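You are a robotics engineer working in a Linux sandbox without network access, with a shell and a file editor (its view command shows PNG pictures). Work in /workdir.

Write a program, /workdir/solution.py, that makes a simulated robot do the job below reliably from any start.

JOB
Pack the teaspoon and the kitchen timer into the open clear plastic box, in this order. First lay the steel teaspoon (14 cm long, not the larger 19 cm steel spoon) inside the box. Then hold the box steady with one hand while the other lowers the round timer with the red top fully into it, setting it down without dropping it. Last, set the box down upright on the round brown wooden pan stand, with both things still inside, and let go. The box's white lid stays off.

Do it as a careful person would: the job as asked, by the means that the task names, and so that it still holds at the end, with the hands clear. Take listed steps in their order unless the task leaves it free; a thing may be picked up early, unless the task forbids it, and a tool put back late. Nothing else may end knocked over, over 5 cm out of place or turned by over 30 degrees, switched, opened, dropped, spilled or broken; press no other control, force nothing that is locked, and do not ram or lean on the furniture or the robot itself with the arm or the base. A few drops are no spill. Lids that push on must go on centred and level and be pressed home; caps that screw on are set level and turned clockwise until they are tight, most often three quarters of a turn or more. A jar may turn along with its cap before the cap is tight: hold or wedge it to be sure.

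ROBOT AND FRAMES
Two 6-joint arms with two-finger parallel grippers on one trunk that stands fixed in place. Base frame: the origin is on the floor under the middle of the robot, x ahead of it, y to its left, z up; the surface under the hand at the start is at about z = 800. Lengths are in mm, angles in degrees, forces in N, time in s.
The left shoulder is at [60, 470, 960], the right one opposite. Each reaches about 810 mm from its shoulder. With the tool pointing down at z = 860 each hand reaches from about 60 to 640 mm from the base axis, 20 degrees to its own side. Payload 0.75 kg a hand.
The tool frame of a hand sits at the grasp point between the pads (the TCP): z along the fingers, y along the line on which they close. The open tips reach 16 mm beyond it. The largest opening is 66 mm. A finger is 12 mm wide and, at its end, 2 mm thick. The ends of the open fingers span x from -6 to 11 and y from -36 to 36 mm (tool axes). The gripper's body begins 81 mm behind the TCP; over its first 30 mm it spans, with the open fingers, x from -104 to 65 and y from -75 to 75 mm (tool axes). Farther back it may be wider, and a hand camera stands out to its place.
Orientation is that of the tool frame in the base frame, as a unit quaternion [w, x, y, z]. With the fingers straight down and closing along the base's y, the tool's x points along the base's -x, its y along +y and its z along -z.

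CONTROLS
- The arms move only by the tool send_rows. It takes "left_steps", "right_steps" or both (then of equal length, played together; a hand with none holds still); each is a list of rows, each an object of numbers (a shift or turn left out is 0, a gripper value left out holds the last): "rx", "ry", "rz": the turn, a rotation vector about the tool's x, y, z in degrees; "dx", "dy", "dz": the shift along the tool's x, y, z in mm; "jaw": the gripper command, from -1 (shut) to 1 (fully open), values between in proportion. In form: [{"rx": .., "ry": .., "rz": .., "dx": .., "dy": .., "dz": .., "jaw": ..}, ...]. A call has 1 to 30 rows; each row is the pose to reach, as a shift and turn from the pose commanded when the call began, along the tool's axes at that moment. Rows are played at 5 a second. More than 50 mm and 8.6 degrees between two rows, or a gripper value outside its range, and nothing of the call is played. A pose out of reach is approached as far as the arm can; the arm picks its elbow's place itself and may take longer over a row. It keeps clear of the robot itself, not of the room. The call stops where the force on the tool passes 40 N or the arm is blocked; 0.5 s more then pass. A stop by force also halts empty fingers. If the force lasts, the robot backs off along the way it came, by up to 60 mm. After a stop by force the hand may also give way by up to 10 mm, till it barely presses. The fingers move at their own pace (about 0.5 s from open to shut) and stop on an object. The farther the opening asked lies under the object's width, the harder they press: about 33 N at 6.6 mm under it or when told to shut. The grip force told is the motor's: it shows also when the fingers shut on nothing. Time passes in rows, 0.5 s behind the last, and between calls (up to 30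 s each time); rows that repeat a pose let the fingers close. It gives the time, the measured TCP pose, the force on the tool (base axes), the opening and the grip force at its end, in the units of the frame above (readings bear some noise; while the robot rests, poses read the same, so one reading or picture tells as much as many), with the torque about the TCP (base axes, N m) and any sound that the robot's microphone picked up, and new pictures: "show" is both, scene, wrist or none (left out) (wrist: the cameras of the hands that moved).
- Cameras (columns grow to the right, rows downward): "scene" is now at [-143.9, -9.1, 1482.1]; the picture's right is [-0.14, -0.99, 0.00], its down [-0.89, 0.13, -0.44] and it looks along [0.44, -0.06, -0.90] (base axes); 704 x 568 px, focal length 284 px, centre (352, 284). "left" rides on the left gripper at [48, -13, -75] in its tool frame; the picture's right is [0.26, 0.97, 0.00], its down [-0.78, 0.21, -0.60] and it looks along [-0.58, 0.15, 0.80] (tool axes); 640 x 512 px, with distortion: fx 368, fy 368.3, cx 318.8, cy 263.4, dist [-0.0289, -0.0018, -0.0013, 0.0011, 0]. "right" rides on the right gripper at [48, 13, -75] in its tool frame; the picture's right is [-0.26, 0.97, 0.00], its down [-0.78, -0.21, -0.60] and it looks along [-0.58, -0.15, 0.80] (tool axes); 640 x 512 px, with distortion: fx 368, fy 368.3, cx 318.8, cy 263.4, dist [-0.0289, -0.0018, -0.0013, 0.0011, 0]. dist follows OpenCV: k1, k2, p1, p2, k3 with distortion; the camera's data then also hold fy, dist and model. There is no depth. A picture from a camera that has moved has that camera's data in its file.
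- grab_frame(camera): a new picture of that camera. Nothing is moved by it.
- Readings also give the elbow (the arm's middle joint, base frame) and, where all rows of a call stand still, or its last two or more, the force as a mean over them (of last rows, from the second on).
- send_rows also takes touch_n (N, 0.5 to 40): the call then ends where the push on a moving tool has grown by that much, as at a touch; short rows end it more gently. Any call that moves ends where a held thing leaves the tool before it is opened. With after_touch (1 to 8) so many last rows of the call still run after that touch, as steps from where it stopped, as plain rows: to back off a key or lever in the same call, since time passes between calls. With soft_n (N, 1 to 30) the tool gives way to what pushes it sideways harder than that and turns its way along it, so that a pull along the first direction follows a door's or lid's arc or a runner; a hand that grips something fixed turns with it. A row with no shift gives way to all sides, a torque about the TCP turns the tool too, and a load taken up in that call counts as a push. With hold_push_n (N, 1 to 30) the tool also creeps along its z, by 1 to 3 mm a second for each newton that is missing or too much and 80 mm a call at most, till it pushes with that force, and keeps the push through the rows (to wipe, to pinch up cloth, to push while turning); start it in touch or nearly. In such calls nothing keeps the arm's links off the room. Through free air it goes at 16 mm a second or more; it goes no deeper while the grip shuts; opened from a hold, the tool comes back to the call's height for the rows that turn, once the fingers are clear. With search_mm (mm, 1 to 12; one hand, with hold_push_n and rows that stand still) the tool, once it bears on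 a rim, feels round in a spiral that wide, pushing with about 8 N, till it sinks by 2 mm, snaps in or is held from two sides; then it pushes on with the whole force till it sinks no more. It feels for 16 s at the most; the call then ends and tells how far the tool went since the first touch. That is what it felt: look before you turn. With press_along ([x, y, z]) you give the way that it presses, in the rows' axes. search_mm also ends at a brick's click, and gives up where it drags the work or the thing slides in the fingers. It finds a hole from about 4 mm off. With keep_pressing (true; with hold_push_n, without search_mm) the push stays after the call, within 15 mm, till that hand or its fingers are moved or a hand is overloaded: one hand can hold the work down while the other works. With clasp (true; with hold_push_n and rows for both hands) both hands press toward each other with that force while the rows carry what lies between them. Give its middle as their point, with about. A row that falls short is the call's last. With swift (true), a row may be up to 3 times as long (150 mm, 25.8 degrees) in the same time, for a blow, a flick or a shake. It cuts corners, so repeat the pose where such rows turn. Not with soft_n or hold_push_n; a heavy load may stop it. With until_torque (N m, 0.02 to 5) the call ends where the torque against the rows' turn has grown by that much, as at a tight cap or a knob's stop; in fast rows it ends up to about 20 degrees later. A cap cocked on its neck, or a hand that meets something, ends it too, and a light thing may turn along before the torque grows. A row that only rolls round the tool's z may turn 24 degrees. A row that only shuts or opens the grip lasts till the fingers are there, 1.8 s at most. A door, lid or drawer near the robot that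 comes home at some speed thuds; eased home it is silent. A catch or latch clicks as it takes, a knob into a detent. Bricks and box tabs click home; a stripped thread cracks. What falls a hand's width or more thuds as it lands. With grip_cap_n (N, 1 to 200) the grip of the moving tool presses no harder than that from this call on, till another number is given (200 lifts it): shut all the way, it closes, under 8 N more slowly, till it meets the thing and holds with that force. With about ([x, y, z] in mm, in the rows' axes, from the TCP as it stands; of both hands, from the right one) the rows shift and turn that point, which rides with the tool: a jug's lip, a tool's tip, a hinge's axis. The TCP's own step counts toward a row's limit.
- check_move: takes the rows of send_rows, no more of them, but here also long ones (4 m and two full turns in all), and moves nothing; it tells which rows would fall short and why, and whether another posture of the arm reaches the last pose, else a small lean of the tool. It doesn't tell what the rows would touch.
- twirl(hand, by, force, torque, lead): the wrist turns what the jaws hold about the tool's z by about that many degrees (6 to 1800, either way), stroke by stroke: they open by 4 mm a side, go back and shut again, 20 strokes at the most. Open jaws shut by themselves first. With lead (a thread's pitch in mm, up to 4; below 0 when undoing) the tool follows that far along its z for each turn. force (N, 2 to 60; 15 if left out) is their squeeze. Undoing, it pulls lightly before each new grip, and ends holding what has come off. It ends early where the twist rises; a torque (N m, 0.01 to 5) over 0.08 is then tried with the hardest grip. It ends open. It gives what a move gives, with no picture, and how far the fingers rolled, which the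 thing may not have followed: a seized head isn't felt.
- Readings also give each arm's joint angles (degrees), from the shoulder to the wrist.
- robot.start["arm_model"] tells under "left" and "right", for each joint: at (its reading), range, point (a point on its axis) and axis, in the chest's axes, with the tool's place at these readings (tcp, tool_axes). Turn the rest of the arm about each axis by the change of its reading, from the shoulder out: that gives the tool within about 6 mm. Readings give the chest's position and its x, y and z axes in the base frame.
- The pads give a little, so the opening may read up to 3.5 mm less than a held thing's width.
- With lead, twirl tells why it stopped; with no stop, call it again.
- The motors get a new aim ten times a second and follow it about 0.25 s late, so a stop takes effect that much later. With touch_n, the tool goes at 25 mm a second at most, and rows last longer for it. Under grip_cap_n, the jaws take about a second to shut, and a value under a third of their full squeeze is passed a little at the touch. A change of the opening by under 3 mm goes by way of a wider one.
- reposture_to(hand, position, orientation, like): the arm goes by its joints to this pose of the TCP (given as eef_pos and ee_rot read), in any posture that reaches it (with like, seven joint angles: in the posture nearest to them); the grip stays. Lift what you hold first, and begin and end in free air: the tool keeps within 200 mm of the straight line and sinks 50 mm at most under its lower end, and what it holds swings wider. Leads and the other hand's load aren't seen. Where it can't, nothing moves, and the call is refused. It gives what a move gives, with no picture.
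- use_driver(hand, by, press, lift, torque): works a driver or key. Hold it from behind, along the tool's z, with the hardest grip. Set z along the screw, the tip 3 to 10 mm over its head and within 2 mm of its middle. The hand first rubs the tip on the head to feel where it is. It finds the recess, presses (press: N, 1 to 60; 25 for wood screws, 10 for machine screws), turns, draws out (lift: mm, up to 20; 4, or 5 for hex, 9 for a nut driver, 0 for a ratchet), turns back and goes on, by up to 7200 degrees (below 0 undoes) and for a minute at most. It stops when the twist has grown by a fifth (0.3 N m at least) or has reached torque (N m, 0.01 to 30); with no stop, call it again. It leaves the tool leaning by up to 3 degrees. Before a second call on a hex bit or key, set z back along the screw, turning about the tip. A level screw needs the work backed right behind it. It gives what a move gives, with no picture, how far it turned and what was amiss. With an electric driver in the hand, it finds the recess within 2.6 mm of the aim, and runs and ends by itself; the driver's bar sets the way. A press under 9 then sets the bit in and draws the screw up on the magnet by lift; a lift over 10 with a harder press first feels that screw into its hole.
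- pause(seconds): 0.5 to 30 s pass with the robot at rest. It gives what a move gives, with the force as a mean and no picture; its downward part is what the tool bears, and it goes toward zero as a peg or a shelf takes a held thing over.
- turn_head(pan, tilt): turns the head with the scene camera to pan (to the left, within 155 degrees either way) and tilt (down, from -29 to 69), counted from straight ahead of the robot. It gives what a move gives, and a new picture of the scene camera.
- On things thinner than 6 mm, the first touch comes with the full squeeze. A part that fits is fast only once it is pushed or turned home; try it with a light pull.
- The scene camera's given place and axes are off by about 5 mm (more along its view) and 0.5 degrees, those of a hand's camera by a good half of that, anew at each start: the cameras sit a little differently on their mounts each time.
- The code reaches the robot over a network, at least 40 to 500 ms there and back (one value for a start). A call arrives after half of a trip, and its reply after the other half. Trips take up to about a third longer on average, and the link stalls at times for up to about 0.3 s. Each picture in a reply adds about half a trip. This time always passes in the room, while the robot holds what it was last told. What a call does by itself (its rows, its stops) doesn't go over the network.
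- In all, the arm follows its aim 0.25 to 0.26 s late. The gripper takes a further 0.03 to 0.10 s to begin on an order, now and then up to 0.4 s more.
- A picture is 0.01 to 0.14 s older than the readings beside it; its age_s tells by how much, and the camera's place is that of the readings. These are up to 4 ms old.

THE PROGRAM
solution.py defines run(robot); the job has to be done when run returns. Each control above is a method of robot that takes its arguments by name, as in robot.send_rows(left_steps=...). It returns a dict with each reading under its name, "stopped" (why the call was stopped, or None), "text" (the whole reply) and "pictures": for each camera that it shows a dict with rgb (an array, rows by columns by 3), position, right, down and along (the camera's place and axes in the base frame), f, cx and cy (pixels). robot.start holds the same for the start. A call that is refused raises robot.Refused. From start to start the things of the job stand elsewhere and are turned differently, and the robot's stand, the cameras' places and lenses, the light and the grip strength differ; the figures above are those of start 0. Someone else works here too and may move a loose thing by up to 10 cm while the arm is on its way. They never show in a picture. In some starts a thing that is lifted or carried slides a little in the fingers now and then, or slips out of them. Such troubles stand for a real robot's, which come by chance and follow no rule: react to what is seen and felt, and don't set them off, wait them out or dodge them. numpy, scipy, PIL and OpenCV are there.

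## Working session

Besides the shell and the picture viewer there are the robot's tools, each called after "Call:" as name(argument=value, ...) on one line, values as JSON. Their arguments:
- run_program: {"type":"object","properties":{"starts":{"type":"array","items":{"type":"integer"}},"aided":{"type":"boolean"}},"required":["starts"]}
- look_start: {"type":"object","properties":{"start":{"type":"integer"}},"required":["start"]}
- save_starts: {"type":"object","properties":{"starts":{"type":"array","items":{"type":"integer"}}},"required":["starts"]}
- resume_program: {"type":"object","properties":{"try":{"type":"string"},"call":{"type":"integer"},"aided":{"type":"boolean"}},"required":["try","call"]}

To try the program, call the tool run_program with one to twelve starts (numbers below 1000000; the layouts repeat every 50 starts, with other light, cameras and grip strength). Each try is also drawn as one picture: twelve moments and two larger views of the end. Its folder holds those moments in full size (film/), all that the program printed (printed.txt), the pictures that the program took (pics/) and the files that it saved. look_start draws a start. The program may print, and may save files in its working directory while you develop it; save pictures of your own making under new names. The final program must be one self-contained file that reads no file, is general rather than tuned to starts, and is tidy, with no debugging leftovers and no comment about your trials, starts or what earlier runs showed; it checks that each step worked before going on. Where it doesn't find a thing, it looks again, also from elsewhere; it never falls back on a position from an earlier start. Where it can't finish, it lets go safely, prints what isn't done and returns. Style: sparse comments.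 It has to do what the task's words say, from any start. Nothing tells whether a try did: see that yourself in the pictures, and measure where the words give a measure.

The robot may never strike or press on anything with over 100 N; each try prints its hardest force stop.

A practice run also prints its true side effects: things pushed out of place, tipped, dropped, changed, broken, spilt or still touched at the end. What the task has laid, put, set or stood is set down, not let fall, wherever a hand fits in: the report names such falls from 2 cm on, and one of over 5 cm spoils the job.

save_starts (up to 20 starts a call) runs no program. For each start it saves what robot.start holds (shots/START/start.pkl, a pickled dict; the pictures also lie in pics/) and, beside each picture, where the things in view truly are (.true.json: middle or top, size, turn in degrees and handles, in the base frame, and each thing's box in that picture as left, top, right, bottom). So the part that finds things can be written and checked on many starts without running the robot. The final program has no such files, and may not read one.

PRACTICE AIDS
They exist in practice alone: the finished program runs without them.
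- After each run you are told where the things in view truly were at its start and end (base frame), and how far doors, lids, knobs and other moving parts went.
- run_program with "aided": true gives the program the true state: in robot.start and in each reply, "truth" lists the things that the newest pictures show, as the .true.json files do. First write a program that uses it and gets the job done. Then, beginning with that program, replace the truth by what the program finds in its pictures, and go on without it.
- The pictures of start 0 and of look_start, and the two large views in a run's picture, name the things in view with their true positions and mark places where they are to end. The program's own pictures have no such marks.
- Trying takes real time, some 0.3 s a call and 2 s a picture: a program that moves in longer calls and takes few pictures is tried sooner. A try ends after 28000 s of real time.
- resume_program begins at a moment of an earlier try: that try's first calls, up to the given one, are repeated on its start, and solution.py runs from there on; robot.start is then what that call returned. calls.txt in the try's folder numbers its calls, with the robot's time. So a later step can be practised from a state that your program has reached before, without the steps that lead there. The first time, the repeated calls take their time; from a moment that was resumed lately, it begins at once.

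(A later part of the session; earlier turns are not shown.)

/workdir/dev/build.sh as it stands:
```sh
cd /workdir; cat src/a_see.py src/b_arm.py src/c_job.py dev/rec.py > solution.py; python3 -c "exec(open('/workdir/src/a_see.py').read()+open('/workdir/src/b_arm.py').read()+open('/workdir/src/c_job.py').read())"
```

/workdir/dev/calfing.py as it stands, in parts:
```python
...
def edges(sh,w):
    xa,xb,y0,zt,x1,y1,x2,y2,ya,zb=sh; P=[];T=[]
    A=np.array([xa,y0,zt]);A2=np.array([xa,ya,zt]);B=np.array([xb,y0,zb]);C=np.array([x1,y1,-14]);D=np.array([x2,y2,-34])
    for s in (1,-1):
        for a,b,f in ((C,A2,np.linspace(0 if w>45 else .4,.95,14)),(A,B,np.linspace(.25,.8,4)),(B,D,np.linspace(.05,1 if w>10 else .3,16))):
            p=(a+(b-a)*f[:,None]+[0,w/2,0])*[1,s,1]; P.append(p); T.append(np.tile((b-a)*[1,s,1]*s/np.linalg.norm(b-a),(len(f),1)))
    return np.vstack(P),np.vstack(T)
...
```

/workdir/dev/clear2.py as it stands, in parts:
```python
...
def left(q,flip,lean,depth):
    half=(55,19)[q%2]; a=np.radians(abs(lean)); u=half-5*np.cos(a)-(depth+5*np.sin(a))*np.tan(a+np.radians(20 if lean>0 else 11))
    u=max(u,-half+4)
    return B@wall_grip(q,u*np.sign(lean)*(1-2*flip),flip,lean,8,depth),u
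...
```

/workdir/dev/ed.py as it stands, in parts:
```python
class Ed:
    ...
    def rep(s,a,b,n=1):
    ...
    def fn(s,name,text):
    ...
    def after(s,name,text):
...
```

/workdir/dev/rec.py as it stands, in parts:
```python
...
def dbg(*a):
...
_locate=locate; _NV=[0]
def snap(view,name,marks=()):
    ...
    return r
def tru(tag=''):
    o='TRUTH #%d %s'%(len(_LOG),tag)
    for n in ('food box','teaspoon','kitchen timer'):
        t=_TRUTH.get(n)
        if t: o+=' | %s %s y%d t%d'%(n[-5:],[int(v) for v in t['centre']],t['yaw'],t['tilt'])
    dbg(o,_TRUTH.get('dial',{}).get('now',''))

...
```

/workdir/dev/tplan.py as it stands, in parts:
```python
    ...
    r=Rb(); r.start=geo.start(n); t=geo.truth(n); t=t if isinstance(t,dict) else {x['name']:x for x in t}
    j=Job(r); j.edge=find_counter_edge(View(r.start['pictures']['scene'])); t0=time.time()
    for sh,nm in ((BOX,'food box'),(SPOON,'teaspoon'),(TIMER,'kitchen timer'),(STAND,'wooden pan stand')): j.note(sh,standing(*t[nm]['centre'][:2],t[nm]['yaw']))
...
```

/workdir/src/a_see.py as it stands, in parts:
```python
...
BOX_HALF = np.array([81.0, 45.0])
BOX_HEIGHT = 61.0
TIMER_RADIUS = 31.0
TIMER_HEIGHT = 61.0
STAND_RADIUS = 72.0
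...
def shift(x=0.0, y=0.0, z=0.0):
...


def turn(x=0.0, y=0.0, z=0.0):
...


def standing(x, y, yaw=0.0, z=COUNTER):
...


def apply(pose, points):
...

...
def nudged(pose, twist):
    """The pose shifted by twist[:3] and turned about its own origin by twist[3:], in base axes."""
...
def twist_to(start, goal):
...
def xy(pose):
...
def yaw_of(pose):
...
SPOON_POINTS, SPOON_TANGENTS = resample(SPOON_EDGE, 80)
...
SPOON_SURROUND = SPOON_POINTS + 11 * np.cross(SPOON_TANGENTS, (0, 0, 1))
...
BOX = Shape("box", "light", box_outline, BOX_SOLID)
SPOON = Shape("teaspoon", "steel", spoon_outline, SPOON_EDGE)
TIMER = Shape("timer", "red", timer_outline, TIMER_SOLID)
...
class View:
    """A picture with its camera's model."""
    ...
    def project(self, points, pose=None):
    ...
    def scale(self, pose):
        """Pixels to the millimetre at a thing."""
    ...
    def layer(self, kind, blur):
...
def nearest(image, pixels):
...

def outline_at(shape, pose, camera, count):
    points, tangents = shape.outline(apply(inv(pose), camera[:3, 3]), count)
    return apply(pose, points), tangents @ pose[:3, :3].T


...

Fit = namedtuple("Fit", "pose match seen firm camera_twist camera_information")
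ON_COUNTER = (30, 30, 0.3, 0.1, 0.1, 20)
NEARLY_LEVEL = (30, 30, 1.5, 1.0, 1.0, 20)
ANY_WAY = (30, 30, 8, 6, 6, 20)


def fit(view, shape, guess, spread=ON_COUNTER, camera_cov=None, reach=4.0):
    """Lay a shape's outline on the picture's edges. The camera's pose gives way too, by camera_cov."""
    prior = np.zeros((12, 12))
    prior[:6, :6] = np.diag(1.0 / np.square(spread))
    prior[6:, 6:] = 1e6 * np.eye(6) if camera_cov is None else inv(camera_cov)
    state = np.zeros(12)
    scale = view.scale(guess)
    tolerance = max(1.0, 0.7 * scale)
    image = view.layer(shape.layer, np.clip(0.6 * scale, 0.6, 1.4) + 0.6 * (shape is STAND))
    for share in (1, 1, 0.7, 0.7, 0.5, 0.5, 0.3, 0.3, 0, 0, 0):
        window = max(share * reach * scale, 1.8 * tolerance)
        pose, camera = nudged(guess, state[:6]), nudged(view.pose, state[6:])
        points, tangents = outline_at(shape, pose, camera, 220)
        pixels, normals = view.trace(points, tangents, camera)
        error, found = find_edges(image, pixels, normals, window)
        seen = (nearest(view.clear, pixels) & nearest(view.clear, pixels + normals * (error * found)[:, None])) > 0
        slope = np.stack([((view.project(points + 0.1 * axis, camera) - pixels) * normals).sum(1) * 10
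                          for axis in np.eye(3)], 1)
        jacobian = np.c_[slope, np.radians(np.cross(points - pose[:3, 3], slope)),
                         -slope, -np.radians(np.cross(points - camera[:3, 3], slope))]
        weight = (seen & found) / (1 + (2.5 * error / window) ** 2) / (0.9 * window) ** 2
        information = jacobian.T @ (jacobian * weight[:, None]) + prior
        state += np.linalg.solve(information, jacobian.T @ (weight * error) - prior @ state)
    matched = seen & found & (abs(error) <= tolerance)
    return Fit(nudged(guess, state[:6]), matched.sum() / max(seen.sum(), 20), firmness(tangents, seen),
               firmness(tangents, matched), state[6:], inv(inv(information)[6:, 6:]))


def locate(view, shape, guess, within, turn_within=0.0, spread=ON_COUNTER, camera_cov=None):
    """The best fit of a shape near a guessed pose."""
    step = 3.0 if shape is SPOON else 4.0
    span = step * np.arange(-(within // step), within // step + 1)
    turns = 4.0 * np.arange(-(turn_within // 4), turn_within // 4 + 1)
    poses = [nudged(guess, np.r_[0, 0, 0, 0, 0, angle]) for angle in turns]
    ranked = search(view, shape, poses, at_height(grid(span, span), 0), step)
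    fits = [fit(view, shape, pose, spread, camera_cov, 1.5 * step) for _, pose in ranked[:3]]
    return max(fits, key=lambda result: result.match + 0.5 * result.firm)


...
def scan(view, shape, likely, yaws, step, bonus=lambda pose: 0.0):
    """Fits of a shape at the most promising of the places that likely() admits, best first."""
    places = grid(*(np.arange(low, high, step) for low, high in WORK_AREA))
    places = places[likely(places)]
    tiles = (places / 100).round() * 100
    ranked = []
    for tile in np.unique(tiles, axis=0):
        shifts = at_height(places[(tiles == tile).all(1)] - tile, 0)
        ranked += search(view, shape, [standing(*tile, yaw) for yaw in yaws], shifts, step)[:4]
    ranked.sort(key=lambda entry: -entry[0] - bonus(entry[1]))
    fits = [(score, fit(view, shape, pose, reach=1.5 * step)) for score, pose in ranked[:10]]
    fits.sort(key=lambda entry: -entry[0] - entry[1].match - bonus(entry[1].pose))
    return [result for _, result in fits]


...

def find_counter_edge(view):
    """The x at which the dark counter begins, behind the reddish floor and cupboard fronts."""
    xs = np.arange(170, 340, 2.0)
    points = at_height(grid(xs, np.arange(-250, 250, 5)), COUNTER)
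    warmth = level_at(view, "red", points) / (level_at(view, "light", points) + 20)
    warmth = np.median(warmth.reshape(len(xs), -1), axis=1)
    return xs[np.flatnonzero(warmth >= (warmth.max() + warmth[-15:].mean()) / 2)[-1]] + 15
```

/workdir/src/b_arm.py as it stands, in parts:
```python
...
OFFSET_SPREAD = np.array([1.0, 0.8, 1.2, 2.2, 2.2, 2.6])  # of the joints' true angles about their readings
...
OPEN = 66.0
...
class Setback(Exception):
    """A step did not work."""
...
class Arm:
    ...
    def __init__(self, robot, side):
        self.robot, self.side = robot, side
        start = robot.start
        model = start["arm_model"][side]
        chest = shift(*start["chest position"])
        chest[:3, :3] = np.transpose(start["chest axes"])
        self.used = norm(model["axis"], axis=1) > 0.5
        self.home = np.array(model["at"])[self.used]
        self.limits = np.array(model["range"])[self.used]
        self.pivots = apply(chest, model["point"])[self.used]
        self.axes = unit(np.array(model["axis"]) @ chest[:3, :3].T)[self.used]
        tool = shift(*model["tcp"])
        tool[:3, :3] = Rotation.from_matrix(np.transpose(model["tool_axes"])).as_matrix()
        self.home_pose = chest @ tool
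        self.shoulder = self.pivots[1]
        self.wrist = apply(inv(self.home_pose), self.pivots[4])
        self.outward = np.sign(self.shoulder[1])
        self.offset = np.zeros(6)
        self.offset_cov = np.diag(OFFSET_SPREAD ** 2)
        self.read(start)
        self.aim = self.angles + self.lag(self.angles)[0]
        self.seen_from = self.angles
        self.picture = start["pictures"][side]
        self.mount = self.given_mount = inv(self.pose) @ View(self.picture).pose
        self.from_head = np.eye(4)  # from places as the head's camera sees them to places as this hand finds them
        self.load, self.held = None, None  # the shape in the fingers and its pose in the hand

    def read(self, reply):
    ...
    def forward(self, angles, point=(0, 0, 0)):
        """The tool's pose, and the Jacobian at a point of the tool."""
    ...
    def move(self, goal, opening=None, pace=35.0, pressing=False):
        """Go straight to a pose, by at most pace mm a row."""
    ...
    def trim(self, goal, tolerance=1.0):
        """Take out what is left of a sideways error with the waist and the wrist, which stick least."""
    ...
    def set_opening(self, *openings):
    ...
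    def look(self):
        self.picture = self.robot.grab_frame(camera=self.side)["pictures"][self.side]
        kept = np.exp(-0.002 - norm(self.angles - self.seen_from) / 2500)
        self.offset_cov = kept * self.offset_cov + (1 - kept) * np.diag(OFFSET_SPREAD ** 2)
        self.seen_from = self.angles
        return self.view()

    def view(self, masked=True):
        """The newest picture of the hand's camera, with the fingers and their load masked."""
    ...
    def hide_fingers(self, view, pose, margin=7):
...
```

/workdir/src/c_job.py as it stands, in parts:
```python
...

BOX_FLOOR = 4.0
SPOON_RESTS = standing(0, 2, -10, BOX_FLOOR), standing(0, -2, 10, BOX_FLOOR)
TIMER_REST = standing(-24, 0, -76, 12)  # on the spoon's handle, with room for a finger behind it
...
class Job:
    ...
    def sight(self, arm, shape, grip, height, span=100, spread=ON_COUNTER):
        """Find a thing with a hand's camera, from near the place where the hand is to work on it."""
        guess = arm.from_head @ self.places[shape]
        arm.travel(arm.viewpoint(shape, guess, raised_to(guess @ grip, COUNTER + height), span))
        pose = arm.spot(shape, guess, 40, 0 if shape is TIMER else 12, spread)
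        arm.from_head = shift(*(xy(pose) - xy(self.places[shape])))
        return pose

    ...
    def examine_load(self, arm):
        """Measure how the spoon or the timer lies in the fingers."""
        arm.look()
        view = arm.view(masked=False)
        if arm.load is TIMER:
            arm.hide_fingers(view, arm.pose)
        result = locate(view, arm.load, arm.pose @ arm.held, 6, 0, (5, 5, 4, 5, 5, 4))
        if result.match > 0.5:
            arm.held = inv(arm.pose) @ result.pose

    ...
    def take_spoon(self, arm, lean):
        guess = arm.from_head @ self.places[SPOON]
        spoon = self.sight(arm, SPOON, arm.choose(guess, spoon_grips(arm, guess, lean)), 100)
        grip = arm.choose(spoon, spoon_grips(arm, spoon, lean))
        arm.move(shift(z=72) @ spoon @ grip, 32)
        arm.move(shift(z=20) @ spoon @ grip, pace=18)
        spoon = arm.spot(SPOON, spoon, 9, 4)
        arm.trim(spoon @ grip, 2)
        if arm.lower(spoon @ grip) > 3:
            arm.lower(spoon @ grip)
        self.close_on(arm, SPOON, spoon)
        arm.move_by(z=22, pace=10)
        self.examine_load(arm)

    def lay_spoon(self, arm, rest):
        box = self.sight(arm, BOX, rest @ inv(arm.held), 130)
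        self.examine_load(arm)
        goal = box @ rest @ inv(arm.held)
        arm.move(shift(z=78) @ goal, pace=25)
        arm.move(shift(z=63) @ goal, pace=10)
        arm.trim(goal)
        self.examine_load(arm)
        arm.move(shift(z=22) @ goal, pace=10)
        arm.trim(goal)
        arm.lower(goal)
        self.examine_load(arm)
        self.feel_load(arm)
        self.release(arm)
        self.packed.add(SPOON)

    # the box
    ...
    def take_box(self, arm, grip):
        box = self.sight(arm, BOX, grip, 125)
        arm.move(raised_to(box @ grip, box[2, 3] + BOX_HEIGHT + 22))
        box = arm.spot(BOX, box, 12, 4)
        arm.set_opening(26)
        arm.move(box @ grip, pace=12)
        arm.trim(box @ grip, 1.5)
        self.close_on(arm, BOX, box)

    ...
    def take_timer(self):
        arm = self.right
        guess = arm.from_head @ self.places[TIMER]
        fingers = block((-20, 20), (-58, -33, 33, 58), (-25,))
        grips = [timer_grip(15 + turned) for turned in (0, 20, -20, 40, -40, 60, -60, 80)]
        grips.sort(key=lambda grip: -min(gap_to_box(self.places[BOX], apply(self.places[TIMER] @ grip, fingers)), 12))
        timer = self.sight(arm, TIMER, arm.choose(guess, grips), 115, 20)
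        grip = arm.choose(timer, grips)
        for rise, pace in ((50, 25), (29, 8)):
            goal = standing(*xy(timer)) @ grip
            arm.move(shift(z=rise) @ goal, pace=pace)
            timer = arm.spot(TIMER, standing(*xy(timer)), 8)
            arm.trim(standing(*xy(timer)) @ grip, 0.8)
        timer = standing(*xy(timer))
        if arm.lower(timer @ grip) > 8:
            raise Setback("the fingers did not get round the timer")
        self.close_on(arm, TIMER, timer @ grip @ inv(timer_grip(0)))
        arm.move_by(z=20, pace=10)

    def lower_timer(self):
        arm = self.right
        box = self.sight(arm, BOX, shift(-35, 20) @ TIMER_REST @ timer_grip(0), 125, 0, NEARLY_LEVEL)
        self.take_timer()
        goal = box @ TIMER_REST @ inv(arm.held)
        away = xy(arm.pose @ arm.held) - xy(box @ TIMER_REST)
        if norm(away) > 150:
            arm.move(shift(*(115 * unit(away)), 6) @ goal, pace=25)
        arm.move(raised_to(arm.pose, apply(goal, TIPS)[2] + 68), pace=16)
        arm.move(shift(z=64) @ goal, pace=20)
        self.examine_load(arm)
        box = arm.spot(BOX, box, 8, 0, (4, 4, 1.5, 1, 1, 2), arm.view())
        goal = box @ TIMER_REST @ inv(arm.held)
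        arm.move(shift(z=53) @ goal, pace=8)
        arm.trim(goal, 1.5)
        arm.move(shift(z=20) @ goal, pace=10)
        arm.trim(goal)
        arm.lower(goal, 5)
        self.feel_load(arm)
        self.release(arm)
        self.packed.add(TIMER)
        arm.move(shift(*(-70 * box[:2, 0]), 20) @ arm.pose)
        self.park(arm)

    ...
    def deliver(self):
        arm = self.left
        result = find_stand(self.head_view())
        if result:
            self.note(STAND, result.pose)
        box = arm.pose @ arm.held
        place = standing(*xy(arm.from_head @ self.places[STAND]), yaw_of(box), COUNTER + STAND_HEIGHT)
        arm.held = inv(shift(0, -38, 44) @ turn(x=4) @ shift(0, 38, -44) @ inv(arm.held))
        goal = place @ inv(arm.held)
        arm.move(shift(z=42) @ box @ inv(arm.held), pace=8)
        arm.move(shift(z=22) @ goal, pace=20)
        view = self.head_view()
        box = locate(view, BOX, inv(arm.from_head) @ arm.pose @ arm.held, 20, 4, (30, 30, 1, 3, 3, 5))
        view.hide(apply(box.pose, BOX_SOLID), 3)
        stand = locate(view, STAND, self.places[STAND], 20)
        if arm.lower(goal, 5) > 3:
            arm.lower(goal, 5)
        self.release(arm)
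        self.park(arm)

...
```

View /tmp/m.png

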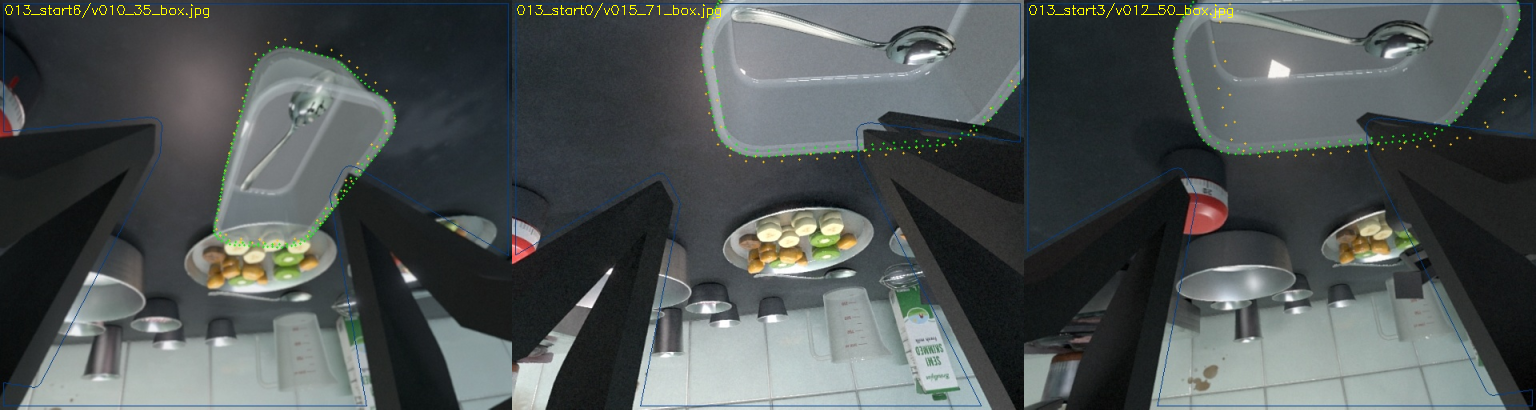

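```bash
cd /workdir/dev && python3 - <<'E'
from ed import Ed
a=Ed('a_see')
a.rep('''"pose match seen firm camera_twist camera_information")''','''"pose match seen firm twists cov")''')
a.rep('''ANY_WAY = (30, 30, 8, 6, 6, 20)
''','''ANY_WAY = (30, 30, 8, 6, 6, 20)


def doubt(spread, camera=(0.001,) * 6):
    """The covariance of a thing's twist and the camera's."""
    return np.diag(np.square(np.r_[spread, camera]))
''')
a.rep('''def fit(view, shape, guess, spread=ON_COUNTER, camera_cov=None, reach=4.0):
    """Lay a shape's outline on the picture's edges. The camera's pose gives way too, by camera_cov."""
    prior = np.zeros((12, 12))
    prior[:6, :6] = np.diag(1.0 / np.square(spread))
    prior[6:, 6:] = 1e6 * np.eye(6) if camera_cov is None else inv(camera_cov)
    state = np.zeros(12)
''','''def fit(view, shape, guess, cov, reach, count=220):
    """Lay a shape's outline on the picture's edges. The thing and the camera give way as far as cov lets them."""
    prior, state = inv(cov), np.zeros(12)
''')
a.rep("outline_at(shape, pose, camera, 220)","outline_at(shape, pose, camera, count)")
a.rep('''    matched = seen & found & (abs(error) <= tolerance)
''','''    matched = (seen & found & (abs(error) <= tolerance))[:count]
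    seen, tangents = seen[:count], tangents[:count]
''')
a.rep("state[6:], inv(inv(information)[6:, 6:]))","state, inv(information))")
a.rep("turn_within=0.0, spread=ON_COUNTER, camera_cov=None):","turn_within=0.0, cov=doubt(ON_COUNTER)):")
a.rep("fit(view, shape, pose, spread, camera_cov, 1.5 * step)","fit(view, shape, pose, cov, 1.5 * step)")
a.rep("fit(view, shape, pose, reach=1.5 * step)","fit(view, shape, pose, doubt(ON_COUNTER), 1.5 * step)")
a.rep("BOX_HEIGHT = 61.0\n","BOX_HEIGHT = 61.0\nBOX_FLOOR = 4.0\n")
a.after('find_counter_edge','''
def spoon_in(view, box):
    """The spoon's pose in the box's frame, from its reflections against the even plastic; None if it is not there."""
    light, blur = view.layer("light", 0.8), max(1.2 * view.scale(box), 0.8)
    mean = cv2.GaussianBlur(light, (0, 0), blur)
    rough = np.tanh(np.sqrt(abs(cv2.GaussianBlur(light * light, (0, 0), blur) - mean * mean)) / (mean + 20) / 0.12)

    def roughness(points):
        pixels = view.project(points)
        clear = nearest(view.clear, pixels)
        return (nearest(rough, pixels) * clear).sum() / max(clear.sum(), 20)

    def merit(rest):
        return roughness(apply(box @ rest, SPOON_POINTS * (0.98, 0.8, 1))) - roughness(apply(box @ rest, SPOON_SURROUND))

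    best = max((standing(0, aside, end + askew, BOX_FLOOR) for aside in range(-18, 19, 3)
                for end in (0, 180) for askew in range(-18, 19, 3)), key=merit)
    return best if merit(best) > 0.25 else None
''')
b=Ed('b_arm')
b.rep('''        self.offset_cov = np.diag(OFFSET_SPREAD ** 2)
''','''        self.found = {shape: np.eye(4) for shape in (BOX, SPOON, TIMER)}
        self.cov = np.diag(np.r_[OFFSET_SPREAD, ANY_WAY * 3] ** 2)  # of the offsets and the poses found
''')
b.rep('''        self.offset_cov = kept * self.offset_cov + (1 - kept) * np.diag(OFFSET_SPREAD ** 2)
''','''        self.cov[:6, :6] += (1 - kept) * np.diag(OFFSET_SPREAD ** 2)
''')
b.rep('''        kept = np.exp(-0.002 - norm(self.angles - self.seen_from) / 2500)
        self.cov[:6, :6] += (1 - kept) * np.diag(OFFSET_SPREAD ** 2)
''','''        self.cov[:6, :6] += norm(self.angles - self.seen_from) / 3000 * np.diag(OFFSET_SPREAD ** 2)
''')
b.fn('spot','''
    def spot(self, view, shape, guess=None, spread=ON_COUNTER):
        """The pose of a thing near the guess or, without one, where it was last found.
        Its known size and height also show how far the hand is off its readings."""
        first = 6 + 6 * list(self.found).index(shape)
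        slot, cov = slice(first, first + 6), self.cov.copy()
        if guess is None:
            cov[slot, slot] += np.diag([0.5, 0.5, 0, 0, 0, 0.2])
        else:
            cov[slot] = cov[:, slot] = 0
            cov[slot, slot] = np.diag(np.square(spread))
        link = np.zeros((12, len(cov)))
        link[:6, slot] = np.eye(6)
        link[6:, :6] = self.forward(self.angles + self.offset, self.mount[:3, 3])[1]
        prior = link @ cov @ link.T + doubt((0,) * 6, (0.4, 0.4, 0.4, 0.2, 0.2, 0.2))
        if guess is None:
            result = fit(view, shape, self.found[shape], prior, 6.0)
        else:
            result = locate(view, shape, guess, 40, 0 if shape is TIMER else 12, prior)
        gain = cov @ link.T @ inv(prior)
        changes = (gain @ result.twists).reshape(-1, 6)
        fixed = guess is None or result.firm > max(0.4 * result.seen, 0.1)
        if result.match < 0.55 or not fixed or norm((self.offset + changes[0]) / OFFSET_SPREAD) > 6:
            raise Setback(f"the {shape.name} is not where it was")
        self.offset = self.offset + changes[0]
        self.found = {other: nudged(pose, change) for (other, pose), change in zip(self.found.items(), changes[1:])}
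        self.found[shape] = result.pose
        self.cov = cov + gain @ (result.cov - prior) @ gain.T
        pose = self.pose @ self.mount @ inv(nudged(view.pose, result.twists[6:])) @ result.pose
        view.pose = self.pose @ self.mount
        return pose
''')
c=Ed('c_job')
c.rep("BOX_FLOOR = 4.0\n","")
c.rep("        pose = arm.spot(shape, guess, 40, 0 if shape is TIMER else 12, spread)\n",'''        view = arm.look()
        if self.left.load is shape:
            self.left.hide_fingers(view, guess @ inv(self.left.held))
        pose = arm.spot(view, shape, guess, spread)
''')
c.rep("arm.spot(SPOON, spoon, 9, 4)","arm.spot(arm.look(), SPOON)")
c.rep("arm.spot(BOX, box, 12, 4)","arm.spot(arm.look(), BOX)")
c.rep("arm.spot(TIMER, standing(*xy(timer)), 8)","arm.spot(arm.look(), TIMER)")
c.rep("arm.spot(BOX, box, 8, 0, (4, 4, 1.5, 1, 1, 2), arm.view())","arm.spot(arm.view(), BOX)")
c.rep("6, 0, (5, 5, 4, 5, 5, 4))","6, 0, doubt((5, 5, 4, 5, 5, 4)))")
c.rep("20, 4, (30, 30, 1, 3, 3, 5))","20, 4, doubt((30, 30, 1, 3, 3, 5)))")
c.rep("shift(-35, 20) @ TIMER_REST","shift(-20, 55) @ TIMER_REST")
c.rep('''        arm.move(shift(z=63) @ goal, pace=10)
        arm.trim(goal)
        self.examine_load(arm)
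''','''        self.examine_load(arm)
        goal = arm.spot(arm.view(), BOX) @ rest @ inv(arm.held)
        arm.move(shift(z=61) @ goal, pace=10)
        arm.trim(goal)
''')
c.rep('''        self.packed.add(SPOON)
''','''        arm.set_opening(OPEN)
        box = self.sight(arm, BOX, inv(box) @ arm.pose, 130)
        if spoon_in(arm.view(), box) is None:
            raise Setback("the teaspoon is not in the box")
        self.packed.add(SPOON)
''')
s=open('rec.py').read()
i=s.index('def locate(view'); j=s.index('def tru(')
s=s[:i]+'''def _show(view,shape,guess,r):
    cam=nudged(view.pose,r.twists[6:])
    snap(view,shape.name,[(view.project(outline_at(shape,guess,view.pose,50)[0]),(0,200,255)),(view.project(outline_at(shape,r.pose,cam,120)[0],cam),(0,255,0))])
    dbg('  v%03d #%d %s m%.2f s%.2f f%.2f'%(_NV[0],len(_LOG),shape.name,r.match,r.seen,r.firm),'d',twist_to(guess,r.pose),*(['cam',r.twists[6:]] if abs(r.twists[6:]).max()>.01 else []))
    _FITS.append((_NV[0],len(_LOG),shape.name,view.pose.copy(),np.packbits(view.clear),guess,tuple(r)))
    return r
def locate(view,shape,guess,*a,**k): return _show(view,shape,guess,_locate(view,shape,guess,*a,**k))
_fit=fit
def fit(view,shape,guess,*a,**k):
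    import sys; r=_fit(view,shape,guess,*a,**k)
    return r if sys._getframe(1).f_code.co_name in ('<listcomp>','locate','scan') else _show(view,shape,guess,r)
'''+s[j:]
open('rec.py','w').write(s)
E
cd ..; sh dev/build.sh; cat > /tmp/t.py <<'E'
exec(open('/workdir/src/a_see.py').read().replace("return best if merit(best) > 0.25 else None","return merit(best),best[1,3],yaw_of(best),merit(best@turn(z=180))"))
import pickle,time
for s in (0,1,2,3,5,6):
    st,log=pickle.load(open('/workdir/runs/013_start%d/log.pkl'%s,'rb')); o=[]
    for nv,n,name,vp,cl,guess,a,k,r in pickle.load(open('/workdir/runs/013_start%d/fits.pkl'%s,'rb'))[:16]:
        if name!='box' or r[2]<.5: continue
        v=View(list(log[n-1][2]['pictures'].values())[0]); v.pose=nudged(vp,r[4]); v.clear=np.unpackbits(cl).reshape(v.clear.shape)
        t=time.time(); o.append('v%d: %.2f %d %d %.2f'%(nv,*spoon_in(v,r[0])))
    print(s,' | '.join(o),'%.2fs'%(time.time()-t))
E
python3 /tmp/t.py; grep TRUTH runs/013_start1/log.txt | grep -v before | cut -c1-130
```

```text
0 v10: 0.52 3 -9 0.28 | v13: 0.70 3 -9 0.34 | v15: 0.65 0 -12 0.46 0.05s
1 v5: 0.41 -18 15 0.26 | v10: 0.59 3 -9 0.30 | v13: 0.56 0 -12 0.34 | v15: 0.63 3 -9 0.27 0.05s
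2 v2: 0.09 12 162 0.05 | v13: 0.74 6 -6 0.48 | v15: 0.61 3 -9 0.35 0.05s
3 v10: 0.63 6 -9 0.31 | v12: 0.61 0 -12 0.40 0.05s
5 v2: 0.08 12 162 0.04 | v13: 0.57 0 -12 0.38 | v15: 0.76 0 -12 0.48 0.05s
6 v10: 0.47 0 -9 0.26 | v13: 0.49 0 -9 0.29 | v16: 0.48 0 -9 0.28 0.04s
TRUTH #8  | d box [368, 11, 830] y170 t0 | spoon [360, 107, 807] y177 t0 | timer [421, -163, 817] y165 t0 0.0
TRUTH #15 l jaw 0 w 4.6 | d box [368, 11, 830] y170 t0 | spoon [360, 106, 807] y176 t3 | timer [421, -163, 817] y165 t0 0.0
TRUTH #31 l jaw 13 w 12.8 | d box [369, 11, 830] y169 t0 | spoon [367, 9, 811] y157 t5 | timer [421, -163, 817] y165 t0 0.0
TRUTH #34  | d box [369, 11, 830] y169 t0 | spoon [367, 8, 811] y157 t10 | timer [421, -163, 817] y165 t0 0.0
TRUTH #40 r jaw 26 w 25.9 | d box [369, 11, 830] y169 t0 | spoon [367, 8, 811] y157 t10 | timer [421, -163, 817] y165 t0 0.0
TRUTH #47 r jaw 0 w 3.3 | d box [368, 9, 830] y169 t0 | spoon [366, 5, 811] y157 t13 | timer [421, -163, 817] y165 t0 0.0
TRUTH #54 r jaw 24 w 24.4 | d box [338, -4, 830] y85 t0 | spoon [339, -4, 811] y75 t18 | timer [421, -163, 817] y165 t0 0.0
TRUTH #57  | d box [338, -4, 830] y85 t0 | spoon [339, -4, 811] y75 t18 | timer [421, -163, 817] y165 t0 0.0
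TRUTH #62 l jaw 26 w 25.9 | d box [338, -4, 830] y85 t0 | spoon [339, -4, 811] y75 t18 | timer [421, -163, 817] y165 t0 0.0
TRUTH #69 l jaw 0 w 5.2 | d box [337, -4, 830] y85 t0 | spoon [334, -4, 811] y75 t13 | timer [421, -163, 817] y165 t0 0.0
TRUTH #83 r jaw 0 w 61.3 | d box [336, -5, 830] y85 t0 | spoon [334, -4, 811] y75 t13 | timer [421, -163, 817] y165 t0 -0.0
TRUTH #88  | d box [336, -5, 830] y85 t0 | spoon [334, -4, 811] y75 t13 | timer [335, -29, 898] y159 t0 -0.0
```

Call:
run_program(starts=[7,8,9,10,11,12], aided=true)

```text
start 7: the program ran to its end; ended at 205 s after 122 calls; force stops 0; side effects: none; picture: runs/014_start7/film.png
truly, at the start (base frame, mm): teaspoon middle [470.0, 97.0, 807.0], turned 87.0 degrees; food box middle [382.0, -133.0, 830.0], turned -119.0 degrees; kitchen timer middle [354.0, -279.0, 817.0], turned 177.0 degrees; wooden pan stand middle [338.0, 310.0, 807.0], turned 70.0 degrees; dial middle [354.0, -279.0, 848.0], turned to 0.0 degrees (shut 0.0, open 355.0); black grape middle [537.0, 220.0, 812.0], turned -111.0 degrees; green grape middle [549.0, 198.0, 812.0], turned 82.0 degrees; green grape middle [532.0, 243.0, 812.0], turned -24.0 degrees; banana slice middle [552.0, 47.0, 818.0], turned 30.0 degrees; banana slice middle [542.0, 13.0, 818.0], turned -84.0 degrees; black grape middle [566.0, 182.0, 812.0], turned 69.0 degrees; banana slice middle [552.0, 47.0, 809.0], turned 21.0 degrees; orange segment middle [565.0, 213.0, 812.0], turned 141.0 degrees; banana slice middle [543.0, 11.0, 809.0], turned -76.0 degrees; banana slice middle [546.0, -32.0, 818.0], turned -41.0 degrees; orange segment middle [554.0, 262.0, 811.0], turned 95.0 degrees
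truly, at the end (base frame, mm): teaspoon middle [330.0, 310.0, 824.0], turned 73.0 degrees; food box middle [330.0, 309.0, 843.0], turned -97.0 degrees; kitchen timer middle [330.0, 285.0, 841.0], turned 173.0 degrees; wooden pan stand middle [338.0, 310.0, 806.0], turned 70.0 degrees; dial middle [333.0, 279.0, 871.0], turned to -0.0 degrees (shut 0.0, open 355.0); lid middle [350.0, 499.0, 813.0], turned -90.0 degrees; green grape middle [532.0, 243.0, 812.0], turned -24.0 degrees; orange segment middle [554.0, 262.0, 811.0], turned 95.0 degrees; black grape middle [537.0, 220.0, 812.0], turned -111.0 degrees; left burner knob middle [529.0, -547.0, 856.0], turned to 0.0 degrees (shut 0.0, open 140.0); green grape middle [590.0, 309.0, 812.0], turned -23.0 degrees; apple wedge middle [584.0, 276.0, 813.0], turned -82.0 degrees; green grape middle [549.0, 198.0, 812.0], turned 82.0 degrees; orange segment middle [565.0, 213.0, 812.0], turned 141.0 degrees; green grape middle [589.0, 228.0, 812.0], turned -51.0 degrees; black grape middle [566.0, 182.0, 812.0], turned 69.0 degrees
truly, parts that move: dial turns from 0 (shut) to 355 (open) degrees: 0 at the start, 0 to 0.3 on the way, -0 at the end; kitchen scale tare button slides from 0 (shut) to 2 (open) mm: -0 at the start, -0 to -0 on the way, -0 at the end; left burner knob turns from 0 (shut) to 140 (open) degrees: 0 at the start, 0 to 0 on the way, 0 at the end; top drawer slides from 0 (shut) to 665 (open) mm: 0 at the start, 0 to 0 on the way, 0 at the end
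the box is not where it was

start 8: the program ran to its end; ended at 130 s after 82 calls; force stops 0; side effects: food box is still touched; picture: runs/014_start8/film.png
truly, at the start (base frame, mm): teaspoon middle [420.0, 90.0, 807.0], turned 0.0 degrees; food box middle [391.0, -39.0, 830.0], turned -120.0 degrees; kitchen timer middle [314.0, -268.0, 817.0], turned -149.0 degrees; wooden pan stand middle [384.0, 238.0, 807.0], turned 157.0 degrees; dial middle [314.0, -268.0, 848.0], turned to 0.0 degrees (shut 0.0, open 355.0); banana slice middle [596.0, -32.0, 818.0], turned -41.0 degrees; banana slice middle [596.0, -31.0, 809.0], turned -35.0 degrees; banana slice middle [592.0, 13.0, 818.0], turned -84.0 degrees; banana slice middle [593.0, 11.0, 809.0], turned -76.0 degrees; spoilt banana slice middle [634.0, -60.0, 809.0], turned 96.0 degrees; banana slice middle [627.0, -7.0, 816.0], turned -34.0 degrees; banana slice middle [602.0, 47.0, 818.0], turned 30.0 degrees; banana slice middle [623.0, -5.0, 808.0], turned -27.0 degrees; banana slice middle [602.0, 46.0, 809.0], turned 21.0 degrees; mango cube middle [654.0, -37.0, 825.0], turned -153.0 degrees; round cake mould middle [645.0, -235.0, 829.0], turned -90.0 degrees
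truly, at the end (base frame, mm): teaspoon middle [327.0, -54.0, 811.0], turned 76.0 degrees; food box middle [329.0, -55.0, 830.0], turned -94.0 degrees; kitchen timer middle [344.0, -332.0, 817.0], turned -150.0 degrees; wooden pan stand middle [384.0, 238.0, 807.0], turned 157.0 degrees; dial middle [344.0, -332.0, 848.0], turned to 0.0 degrees (shut 0.0, open 355.0); banana slice middle [592.0, 13.0, 818.0], turned -84.0 degrees; banana slice middle [596.0, -32.0, 818.0], turned -41.0 degrees; banana slice middle [627.0, -7.0, 816.0], turned -34.0 degrees; spoilt banana slice middle [634.0, -60.0, 809.0], turned 96.0 degrees; kiwi slice middle [643.0, 42.0, 813.0], turned 170.0 degrees; mango cube middle [654.0, -37.0, 825.0], turned -153.0 degrees; mango cube middle [654.0, -39.0, 812.0], turned -151.0 degrees; mango cube middle [658.0, -10.0, 826.0], turned 87.0 degrees; steel plate of cut fruit middle [655.0, 5.0, 809.0], turned -90.0 degrees; mango cube middle [659.0, -10.0, 811.0], turned 85.0 degrees; mango cube middle [678.0, -36.0, 812.0], turned -69.0 degrees
truly, parts that move: dial turns from 0 (shut) to 355 (open) degrees: 0 at the start, 0 to 0 on the way, 0 at the end; kitchen scale tare button slides from 0 (shut) to 2 (open) mm: -0 at the start, -0 to -0 on the way, -0 at the end; left burner knob turns from 0 (shut) to 140 (open) degrees: 0 at the start, 0 to 0 on the way, 0 at the end
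the timer is not where it was

start 9: the program ran to its end; ended at 227 s after 120 calls; force stops 0; side effects: none; picture: runs/014_start9/film.png
truly, at the start (base frame, mm): teaspoon middle [426.0, 36.0, 807.0], turned 88.0 degrees; food box middle [306.0, -14.0, 830.0], turned 167.0 degrees; kitchen timer middle [410.0, -290.0, 817.0], turned 8.0 degrees; wooden pan stand middle [355.0, 227.0, 807.0], turned 73.0 degrees; dial middle [410.0, -290.0, 848.0], turned to 0.0 degrees (shut 0.0, open 355.0); banana slice middle [546.0, -32.0, 818.0], turned -41.0 degrees; black grape middle [537.0, 220.0, 812.0], turned -111.0 degrees; banana slice middle [546.0, -31.0, 809.0], turned -35.0 degrees; green grape middle [549.0, 198.0, 812.0], turned 82.0 degrees; green grape middle [532.0, 243.0, 812.0], turned -24.0 degrees; banana slice middle [552.0, 47.0, 818.0], turned 30.0 degrees; banana slice middle [542.0, 13.0, 818.0], turned -84.0 degrees; black grape middle [566.0, 182.0, 812.0], turned 69.0 degrees; banana slice middle [552.0, 47.0, 809.0], turned 21.0 degrees; banana slice middle [543.0, 11.0, 809.0], turned -76.0 degrees; orange segment middle [565.0, 213.0, 812.0], turned 141.0 degrees
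truly, at the end (base frame, mm): teaspoon middle [351.0, 227.0, 824.0], turned 76.0 degrees; food box middle [352.0, 225.0, 843.0], turned 87.0 degrees; kitchen timer middle [353.0, 199.0, 840.0], turned 7.0 degrees; wooden pan stand middle [355.0, 227.0, 806.0], turned 73.0 degrees; dial middle [357.0, 193.0, 870.0], turned to 0.1 degrees (shut 0.0, open 355.0); lid middle [350.0, 499.0, 813.0], turned -90.0 degrees; green grape middle [532.0, 243.0, 812.0], turned -24.0 degrees; left burner knob middle [529.0, -547.0, 856.0], turned to 0.0 degrees (shut 0.0, open 140.0); black grape middle [537.0, 220.0, 812.0], turned -111.0 degrees; orange segment middle [554.0, 262.0, 811.0], turned 95.0 degrees; green grape middle [549.0, 198.0, 812.0], turned 82.0 degrees; apple wedge middle [584.0, 276.0, 813.0], turned -82.0 degrees; orange segment middle [565.0, 213.0, 812.0], turned 141.0 degrees; round cake mould middle [595.0, -235.0, 829.0], turned -90.0 degrees; green grape middle [589.0, 228.0, 812.0], turned -51.0 degrees; black grape middle [566.0, 182.0, 812.0], turned 69.0 degrees
truly, parts that move: dial turns from 0 (shut) to 355 (open) degrees: 0 at the start, 0 to 0.2 on the way, 0.1 at the end; left burner knob turns from 0 (shut) to 140 (open) degrees: 0 at the start, 0 to 0 on the way, 0 at the end; top drawer slides from 0 (shut) to 665 (open) mm: 0 at the start, 0 to 0 on the way, 0 at the end

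start 10: the program ran to its end; ended at 208 s after 118 calls; force stops 0; side effects: none; picture: runs/014_start10/film.png
truly, at the start (base frame, mm): teaspoon middle [336.0, 161.0, 807.0], turned -141.0 degrees; food box middle [383.0, -18.0, 830.0], turned -160.0 degrees; kitchen timer middle [479.0, -317.0, 817.0], turned 46.0 degrees; wooden pan stand middle [451.0, 317.0, 807.0], turned -9.0 degrees; dial middle [479.0, -317.0, 848.0], turned to 0.0 degrees (shut 0.0, open 355.0); black grape middle [587.0, 220.0, 812.0], turned -111.0 degrees; green grape middle [582.0, 243.0, 812.0], turned -24.0 degrees; green grape middle [599.0, 198.0, 812.0], turned 82.0 degrees; banana slice middle [596.0, -32.0, 818.0], turned -41.0 degrees; banana slice middle [596.0, -31.0, 809.0], turned -35.0 degrees; black grape middle [616.0, 182.0, 812.0], turned 69.0 degrees; banana slice middle [592.0, 13.0, 818.0], turned -84.0 degrees; orange segment middle [615.0, 213.0, 812.0], turned 141.0 degrees; banana slice middle [602.0, 47.0, 818.0], turned 30.0 degrees; orange segment middle [604.0, 262.0, 811.0], turned 95.0 degrees; banana slice middle [602.0, 47.0, 809.0], turned 21.0 degrees
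truly, at the end (base frame, mm): teaspoon middle [447.0, 315.0, 824.0], turned 72.0 degrees; food box middle [448.0, 314.0, 843.0], turned -97.0 degrees; kitchen timer middle [447.0, 290.0, 841.0], turned 42.0 degrees; wooden pan stand middle [451.0, 317.0, 806.0], turned -9.0 degrees; dial middle [451.0, 283.0, 870.0], turned to -0.0 degrees (shut 0.0, open 355.0); lid middle [400.0, 499.0, 813.0], turned -90.0 degrees; green grape middle [582.0, 243.0, 812.0], turned -24.0 degrees; black grape middle [587.0, 220.0, 812.0], turned -111.0 degrees; orange segment middle [604.0, 262.0, 811.0], turned 95.0 degrees; left burner knob middle [579.0, -547.0, 856.0], turned to 0.0 degrees (shut 0.0, open 140.0); green grape middle [599.0, 198.0, 812.0], turned 82.0 degrees; green grape middle [640.0, 309.0, 812.0], turned -23.0 degrees; apple wedge middle [634.0, 276.0, 813.0], turned -82.0 degrees; orange segment middle [615.0, 213.0, 812.0], turned 141.0 degrees; black grape middle [616.0, 182.0, 812.0], turned 69.0 degrees; green grape middle [639.0, 228.0, 812.0], turned -51.0 degrees
truly, parts that move: dial turns from 0 (shut) to 355 (open) degrees: 0 at the start, 0 to 0.2 on the way, -0 at the end; left burner knob turns from 0 (shut) to 140 (open) degrees: 0 at the start, 0 to 0 on the way, 0 at the end; top drawer slides from 0 (shut) to 665 (open) mm: 0 at the start, 0 to 0 on the way, 0 at the end

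start 11: the program ran to its end; ended at 205 s after 120 calls; force stops 0; side effects: none; picture: runs/014_start11/film.png
truly, at the start (base frame, mm): teaspoon middle [402.0, 66.0, 807.0], turned -1.0 degrees; food box middle [352.0, -74.0, 830.0], turned -32.0 degrees; kitchen timer middle [340.0, -297.0, 817.0], turned 151.0 degrees; wooden pan stand middle [297.0, 208.0, 807.0], turned 98.0 degrees; dial middle [340.0, -297.0, 848.0], turned to 0.0 degrees (shut 0.0, open 355.0); round cake mould middle [595.0, -235.0, 829.0], turned -90.0 degrees; banana slice middle [546.0, -32.0, 818.0], turned -41.0 degrees; banana slice middle [546.0, -31.0, 809.0], turned -35.0 degrees; spoilt banana slice middle [584.0, -60.0, 809.0], turned 96.0 degrees; banana slice middle [542.0, 13.0, 818.0], turned -84.0 degrees; mango cube middle [604.0, -37.0, 825.0], turned -153.0 degrees; banana slice middle [552.0, 47.0, 818.0], turned 30.0 degrees; banana slice middle [543.0, 11.0, 809.0], turned -76.0 degrees; banana slice middle [577.0, -7.0, 816.0], turned -34.0 degrees; black grape middle [537.0, 220.0, 812.0], turned -111.0 degrees; banana slice middle [552.0, 47.0, 809.0], turned 21.0 degrees
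truly, at the end (base frame, mm): teaspoon middle [294.0, 208.0, 824.0], turned 75.0 degrees; food box middle [297.0, 207.0, 843.0], turned -95.0 degrees; kitchen timer middle [297.0, 184.0, 841.0], turned 149.0 degrees; wooden pan stand middle [297.0, 208.0, 806.0], turned 98.0 degrees; dial middle [301.0, 177.0, 870.0], turned to 0.2 degrees (shut 0.0, open 355.0); lid middle [350.0, 499.0, 813.0], turned -90.0 degrees; green grape middle [532.0, 243.0, 812.0], turned -24.0 degrees; black grape middle [537.0, 220.0, 812.0], turned -111.0 degrees; orange segment middle [554.0, 262.0, 811.0], turned 95.0 degrees; left burner knob middle [529.0, -547.0, 856.0], turned to 0.0 degrees (shut 0.0, open 140.0); green grape middle [549.0, 198.0, 812.0], turned 82.0 degrees; green grape middle [590.0, 309.0, 812.0], turned -23.0 degrees; apple wedge middle [584.0, 276.0, 813.0], turned -82.0 degrees; orange segment middle [565.0, 213.0, 812.0], turned 141.0 degrees; green grape middle [589.0, 228.0, 812.0], turned -51.0 degrees; black grape middle [566.0, 182.0, 812.0], turned 69.0 degrees
truly, parts that move: dial turns from 0 (shut) to 355 (open) degrees: 0 at the start, 0 to 0.4 on the way, 0.2 at the end; left burner knob turns from 0 (shut) to 140 (open) degrees: 0 at the start, 0 to 0 on the way, 0 at the end
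the box is not where it was

start 12: the program ran to its end; ended at 173 s after 115 calls; force stops 0; side effects: none; picture: runs/014_start12/film.png
truly, at the start (base frame, mm): teaspoon middle [316.0, 123.0, 807.0], turned 175.0 degrees; food box middle [304.0, -69.0, 830.0], turned 164.0 degrees; kitchen timer middle [458.0, -105.0, 817.0], turned 3.0 degrees; wooden pan stand middle [379.0, 320.0, 807.0], turned -95.0 degrees; dial middle [458.0, -105.0, 848.0], turned to 0.0 degrees (shut 0.0, open 355.0); black grape middle [537.0, 220.0, 812.0], turned -111.0 degrees; green grape middle [549.0, 198.0, 812.0], turned 82.0 degrees; green grape middle [532.0, 243.0, 812.0], turned -24.0 degrees; banana slice middle [552.0, 47.0, 818.0], turned 30.0 degrees; banana slice middle [546.0, -32.0, 818.0], turned -41.0 degrees; banana slice middle [542.0, 13.0, 818.0], turned -84.0 degrees; black grape middle [566.0, 182.0, 812.0], turned 69.0 degrees; banana slice middle [552.0, 47.0, 809.0], turned 21.0 degrees; banana slice middle [546.0, -31.0, 809.0], turned -35.0 degrees; banana slice middle [543.0, 11.0, 809.0], turned -76.0 degrees; orange segment middle [565.0, 213.0, 812.0], turned 141.0 degrees
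truly, at the end (base frame, mm): teaspoon middle [370.0, 324.0, 824.0], turned 88.0 degrees; food box middle [374.0, 324.0, 843.0], turned 98.0 degrees; kitchen timer middle [381.0, 286.0, 839.0], turned 18.0 degrees; wooden pan stand middle [379.0, 320.0, 806.0], turned -95.0 degrees; dial middle [385.0, 282.0, 869.0], turned to 0.2 degrees (shut 0.0, open 355.0); lid middle [350.0, 499.0, 813.0], turned -90.0 degrees; orange segment middle [554.0, 262.0, 811.0], turned 95.0 degrees; left burner knob middle [529.0, -547.0, 856.0], turned to 0.0 degrees (shut 0.0, open 140.0); apple wedge middle [584.0, 276.0, 813.0], turned -82.0 degrees; orange segment middle [565.0, 213.0, 812.0], turned 141.0 degrees; round cake mould middle [595.0, -235.0, 829.0], turned -90.0 degrees; steel plate of wedges and grapes middle [605.0, 240.0, 809.0], turned -90.0 degrees; apple wedge middle [629.0, 273.0, 812.0], turned -74.0 degrees; orange segment middle [606.0, 186.0, 811.0], turned 41.0 degrees; apple wedge middle [630.0, 215.0, 814.0], turned 163.0 degrees; kitchen scale middle [620.0, 520.0, 809.0], turned -90.0 degrees
truly, parts that move: dial turns from 0 (shut) to 355 (open) degrees: 0 at the start, 0 to 0.6 on the way, 0.2 at the end; left burner knob turns from 0 (shut) to 140 (open) degrees: 0 at the start, 0 to 0 on the way, 0 at the end; top drawer slides from 0 (shut) to 665 (open) mm: 0 at the start, 0 to 0 on the way, 0 at the end
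```

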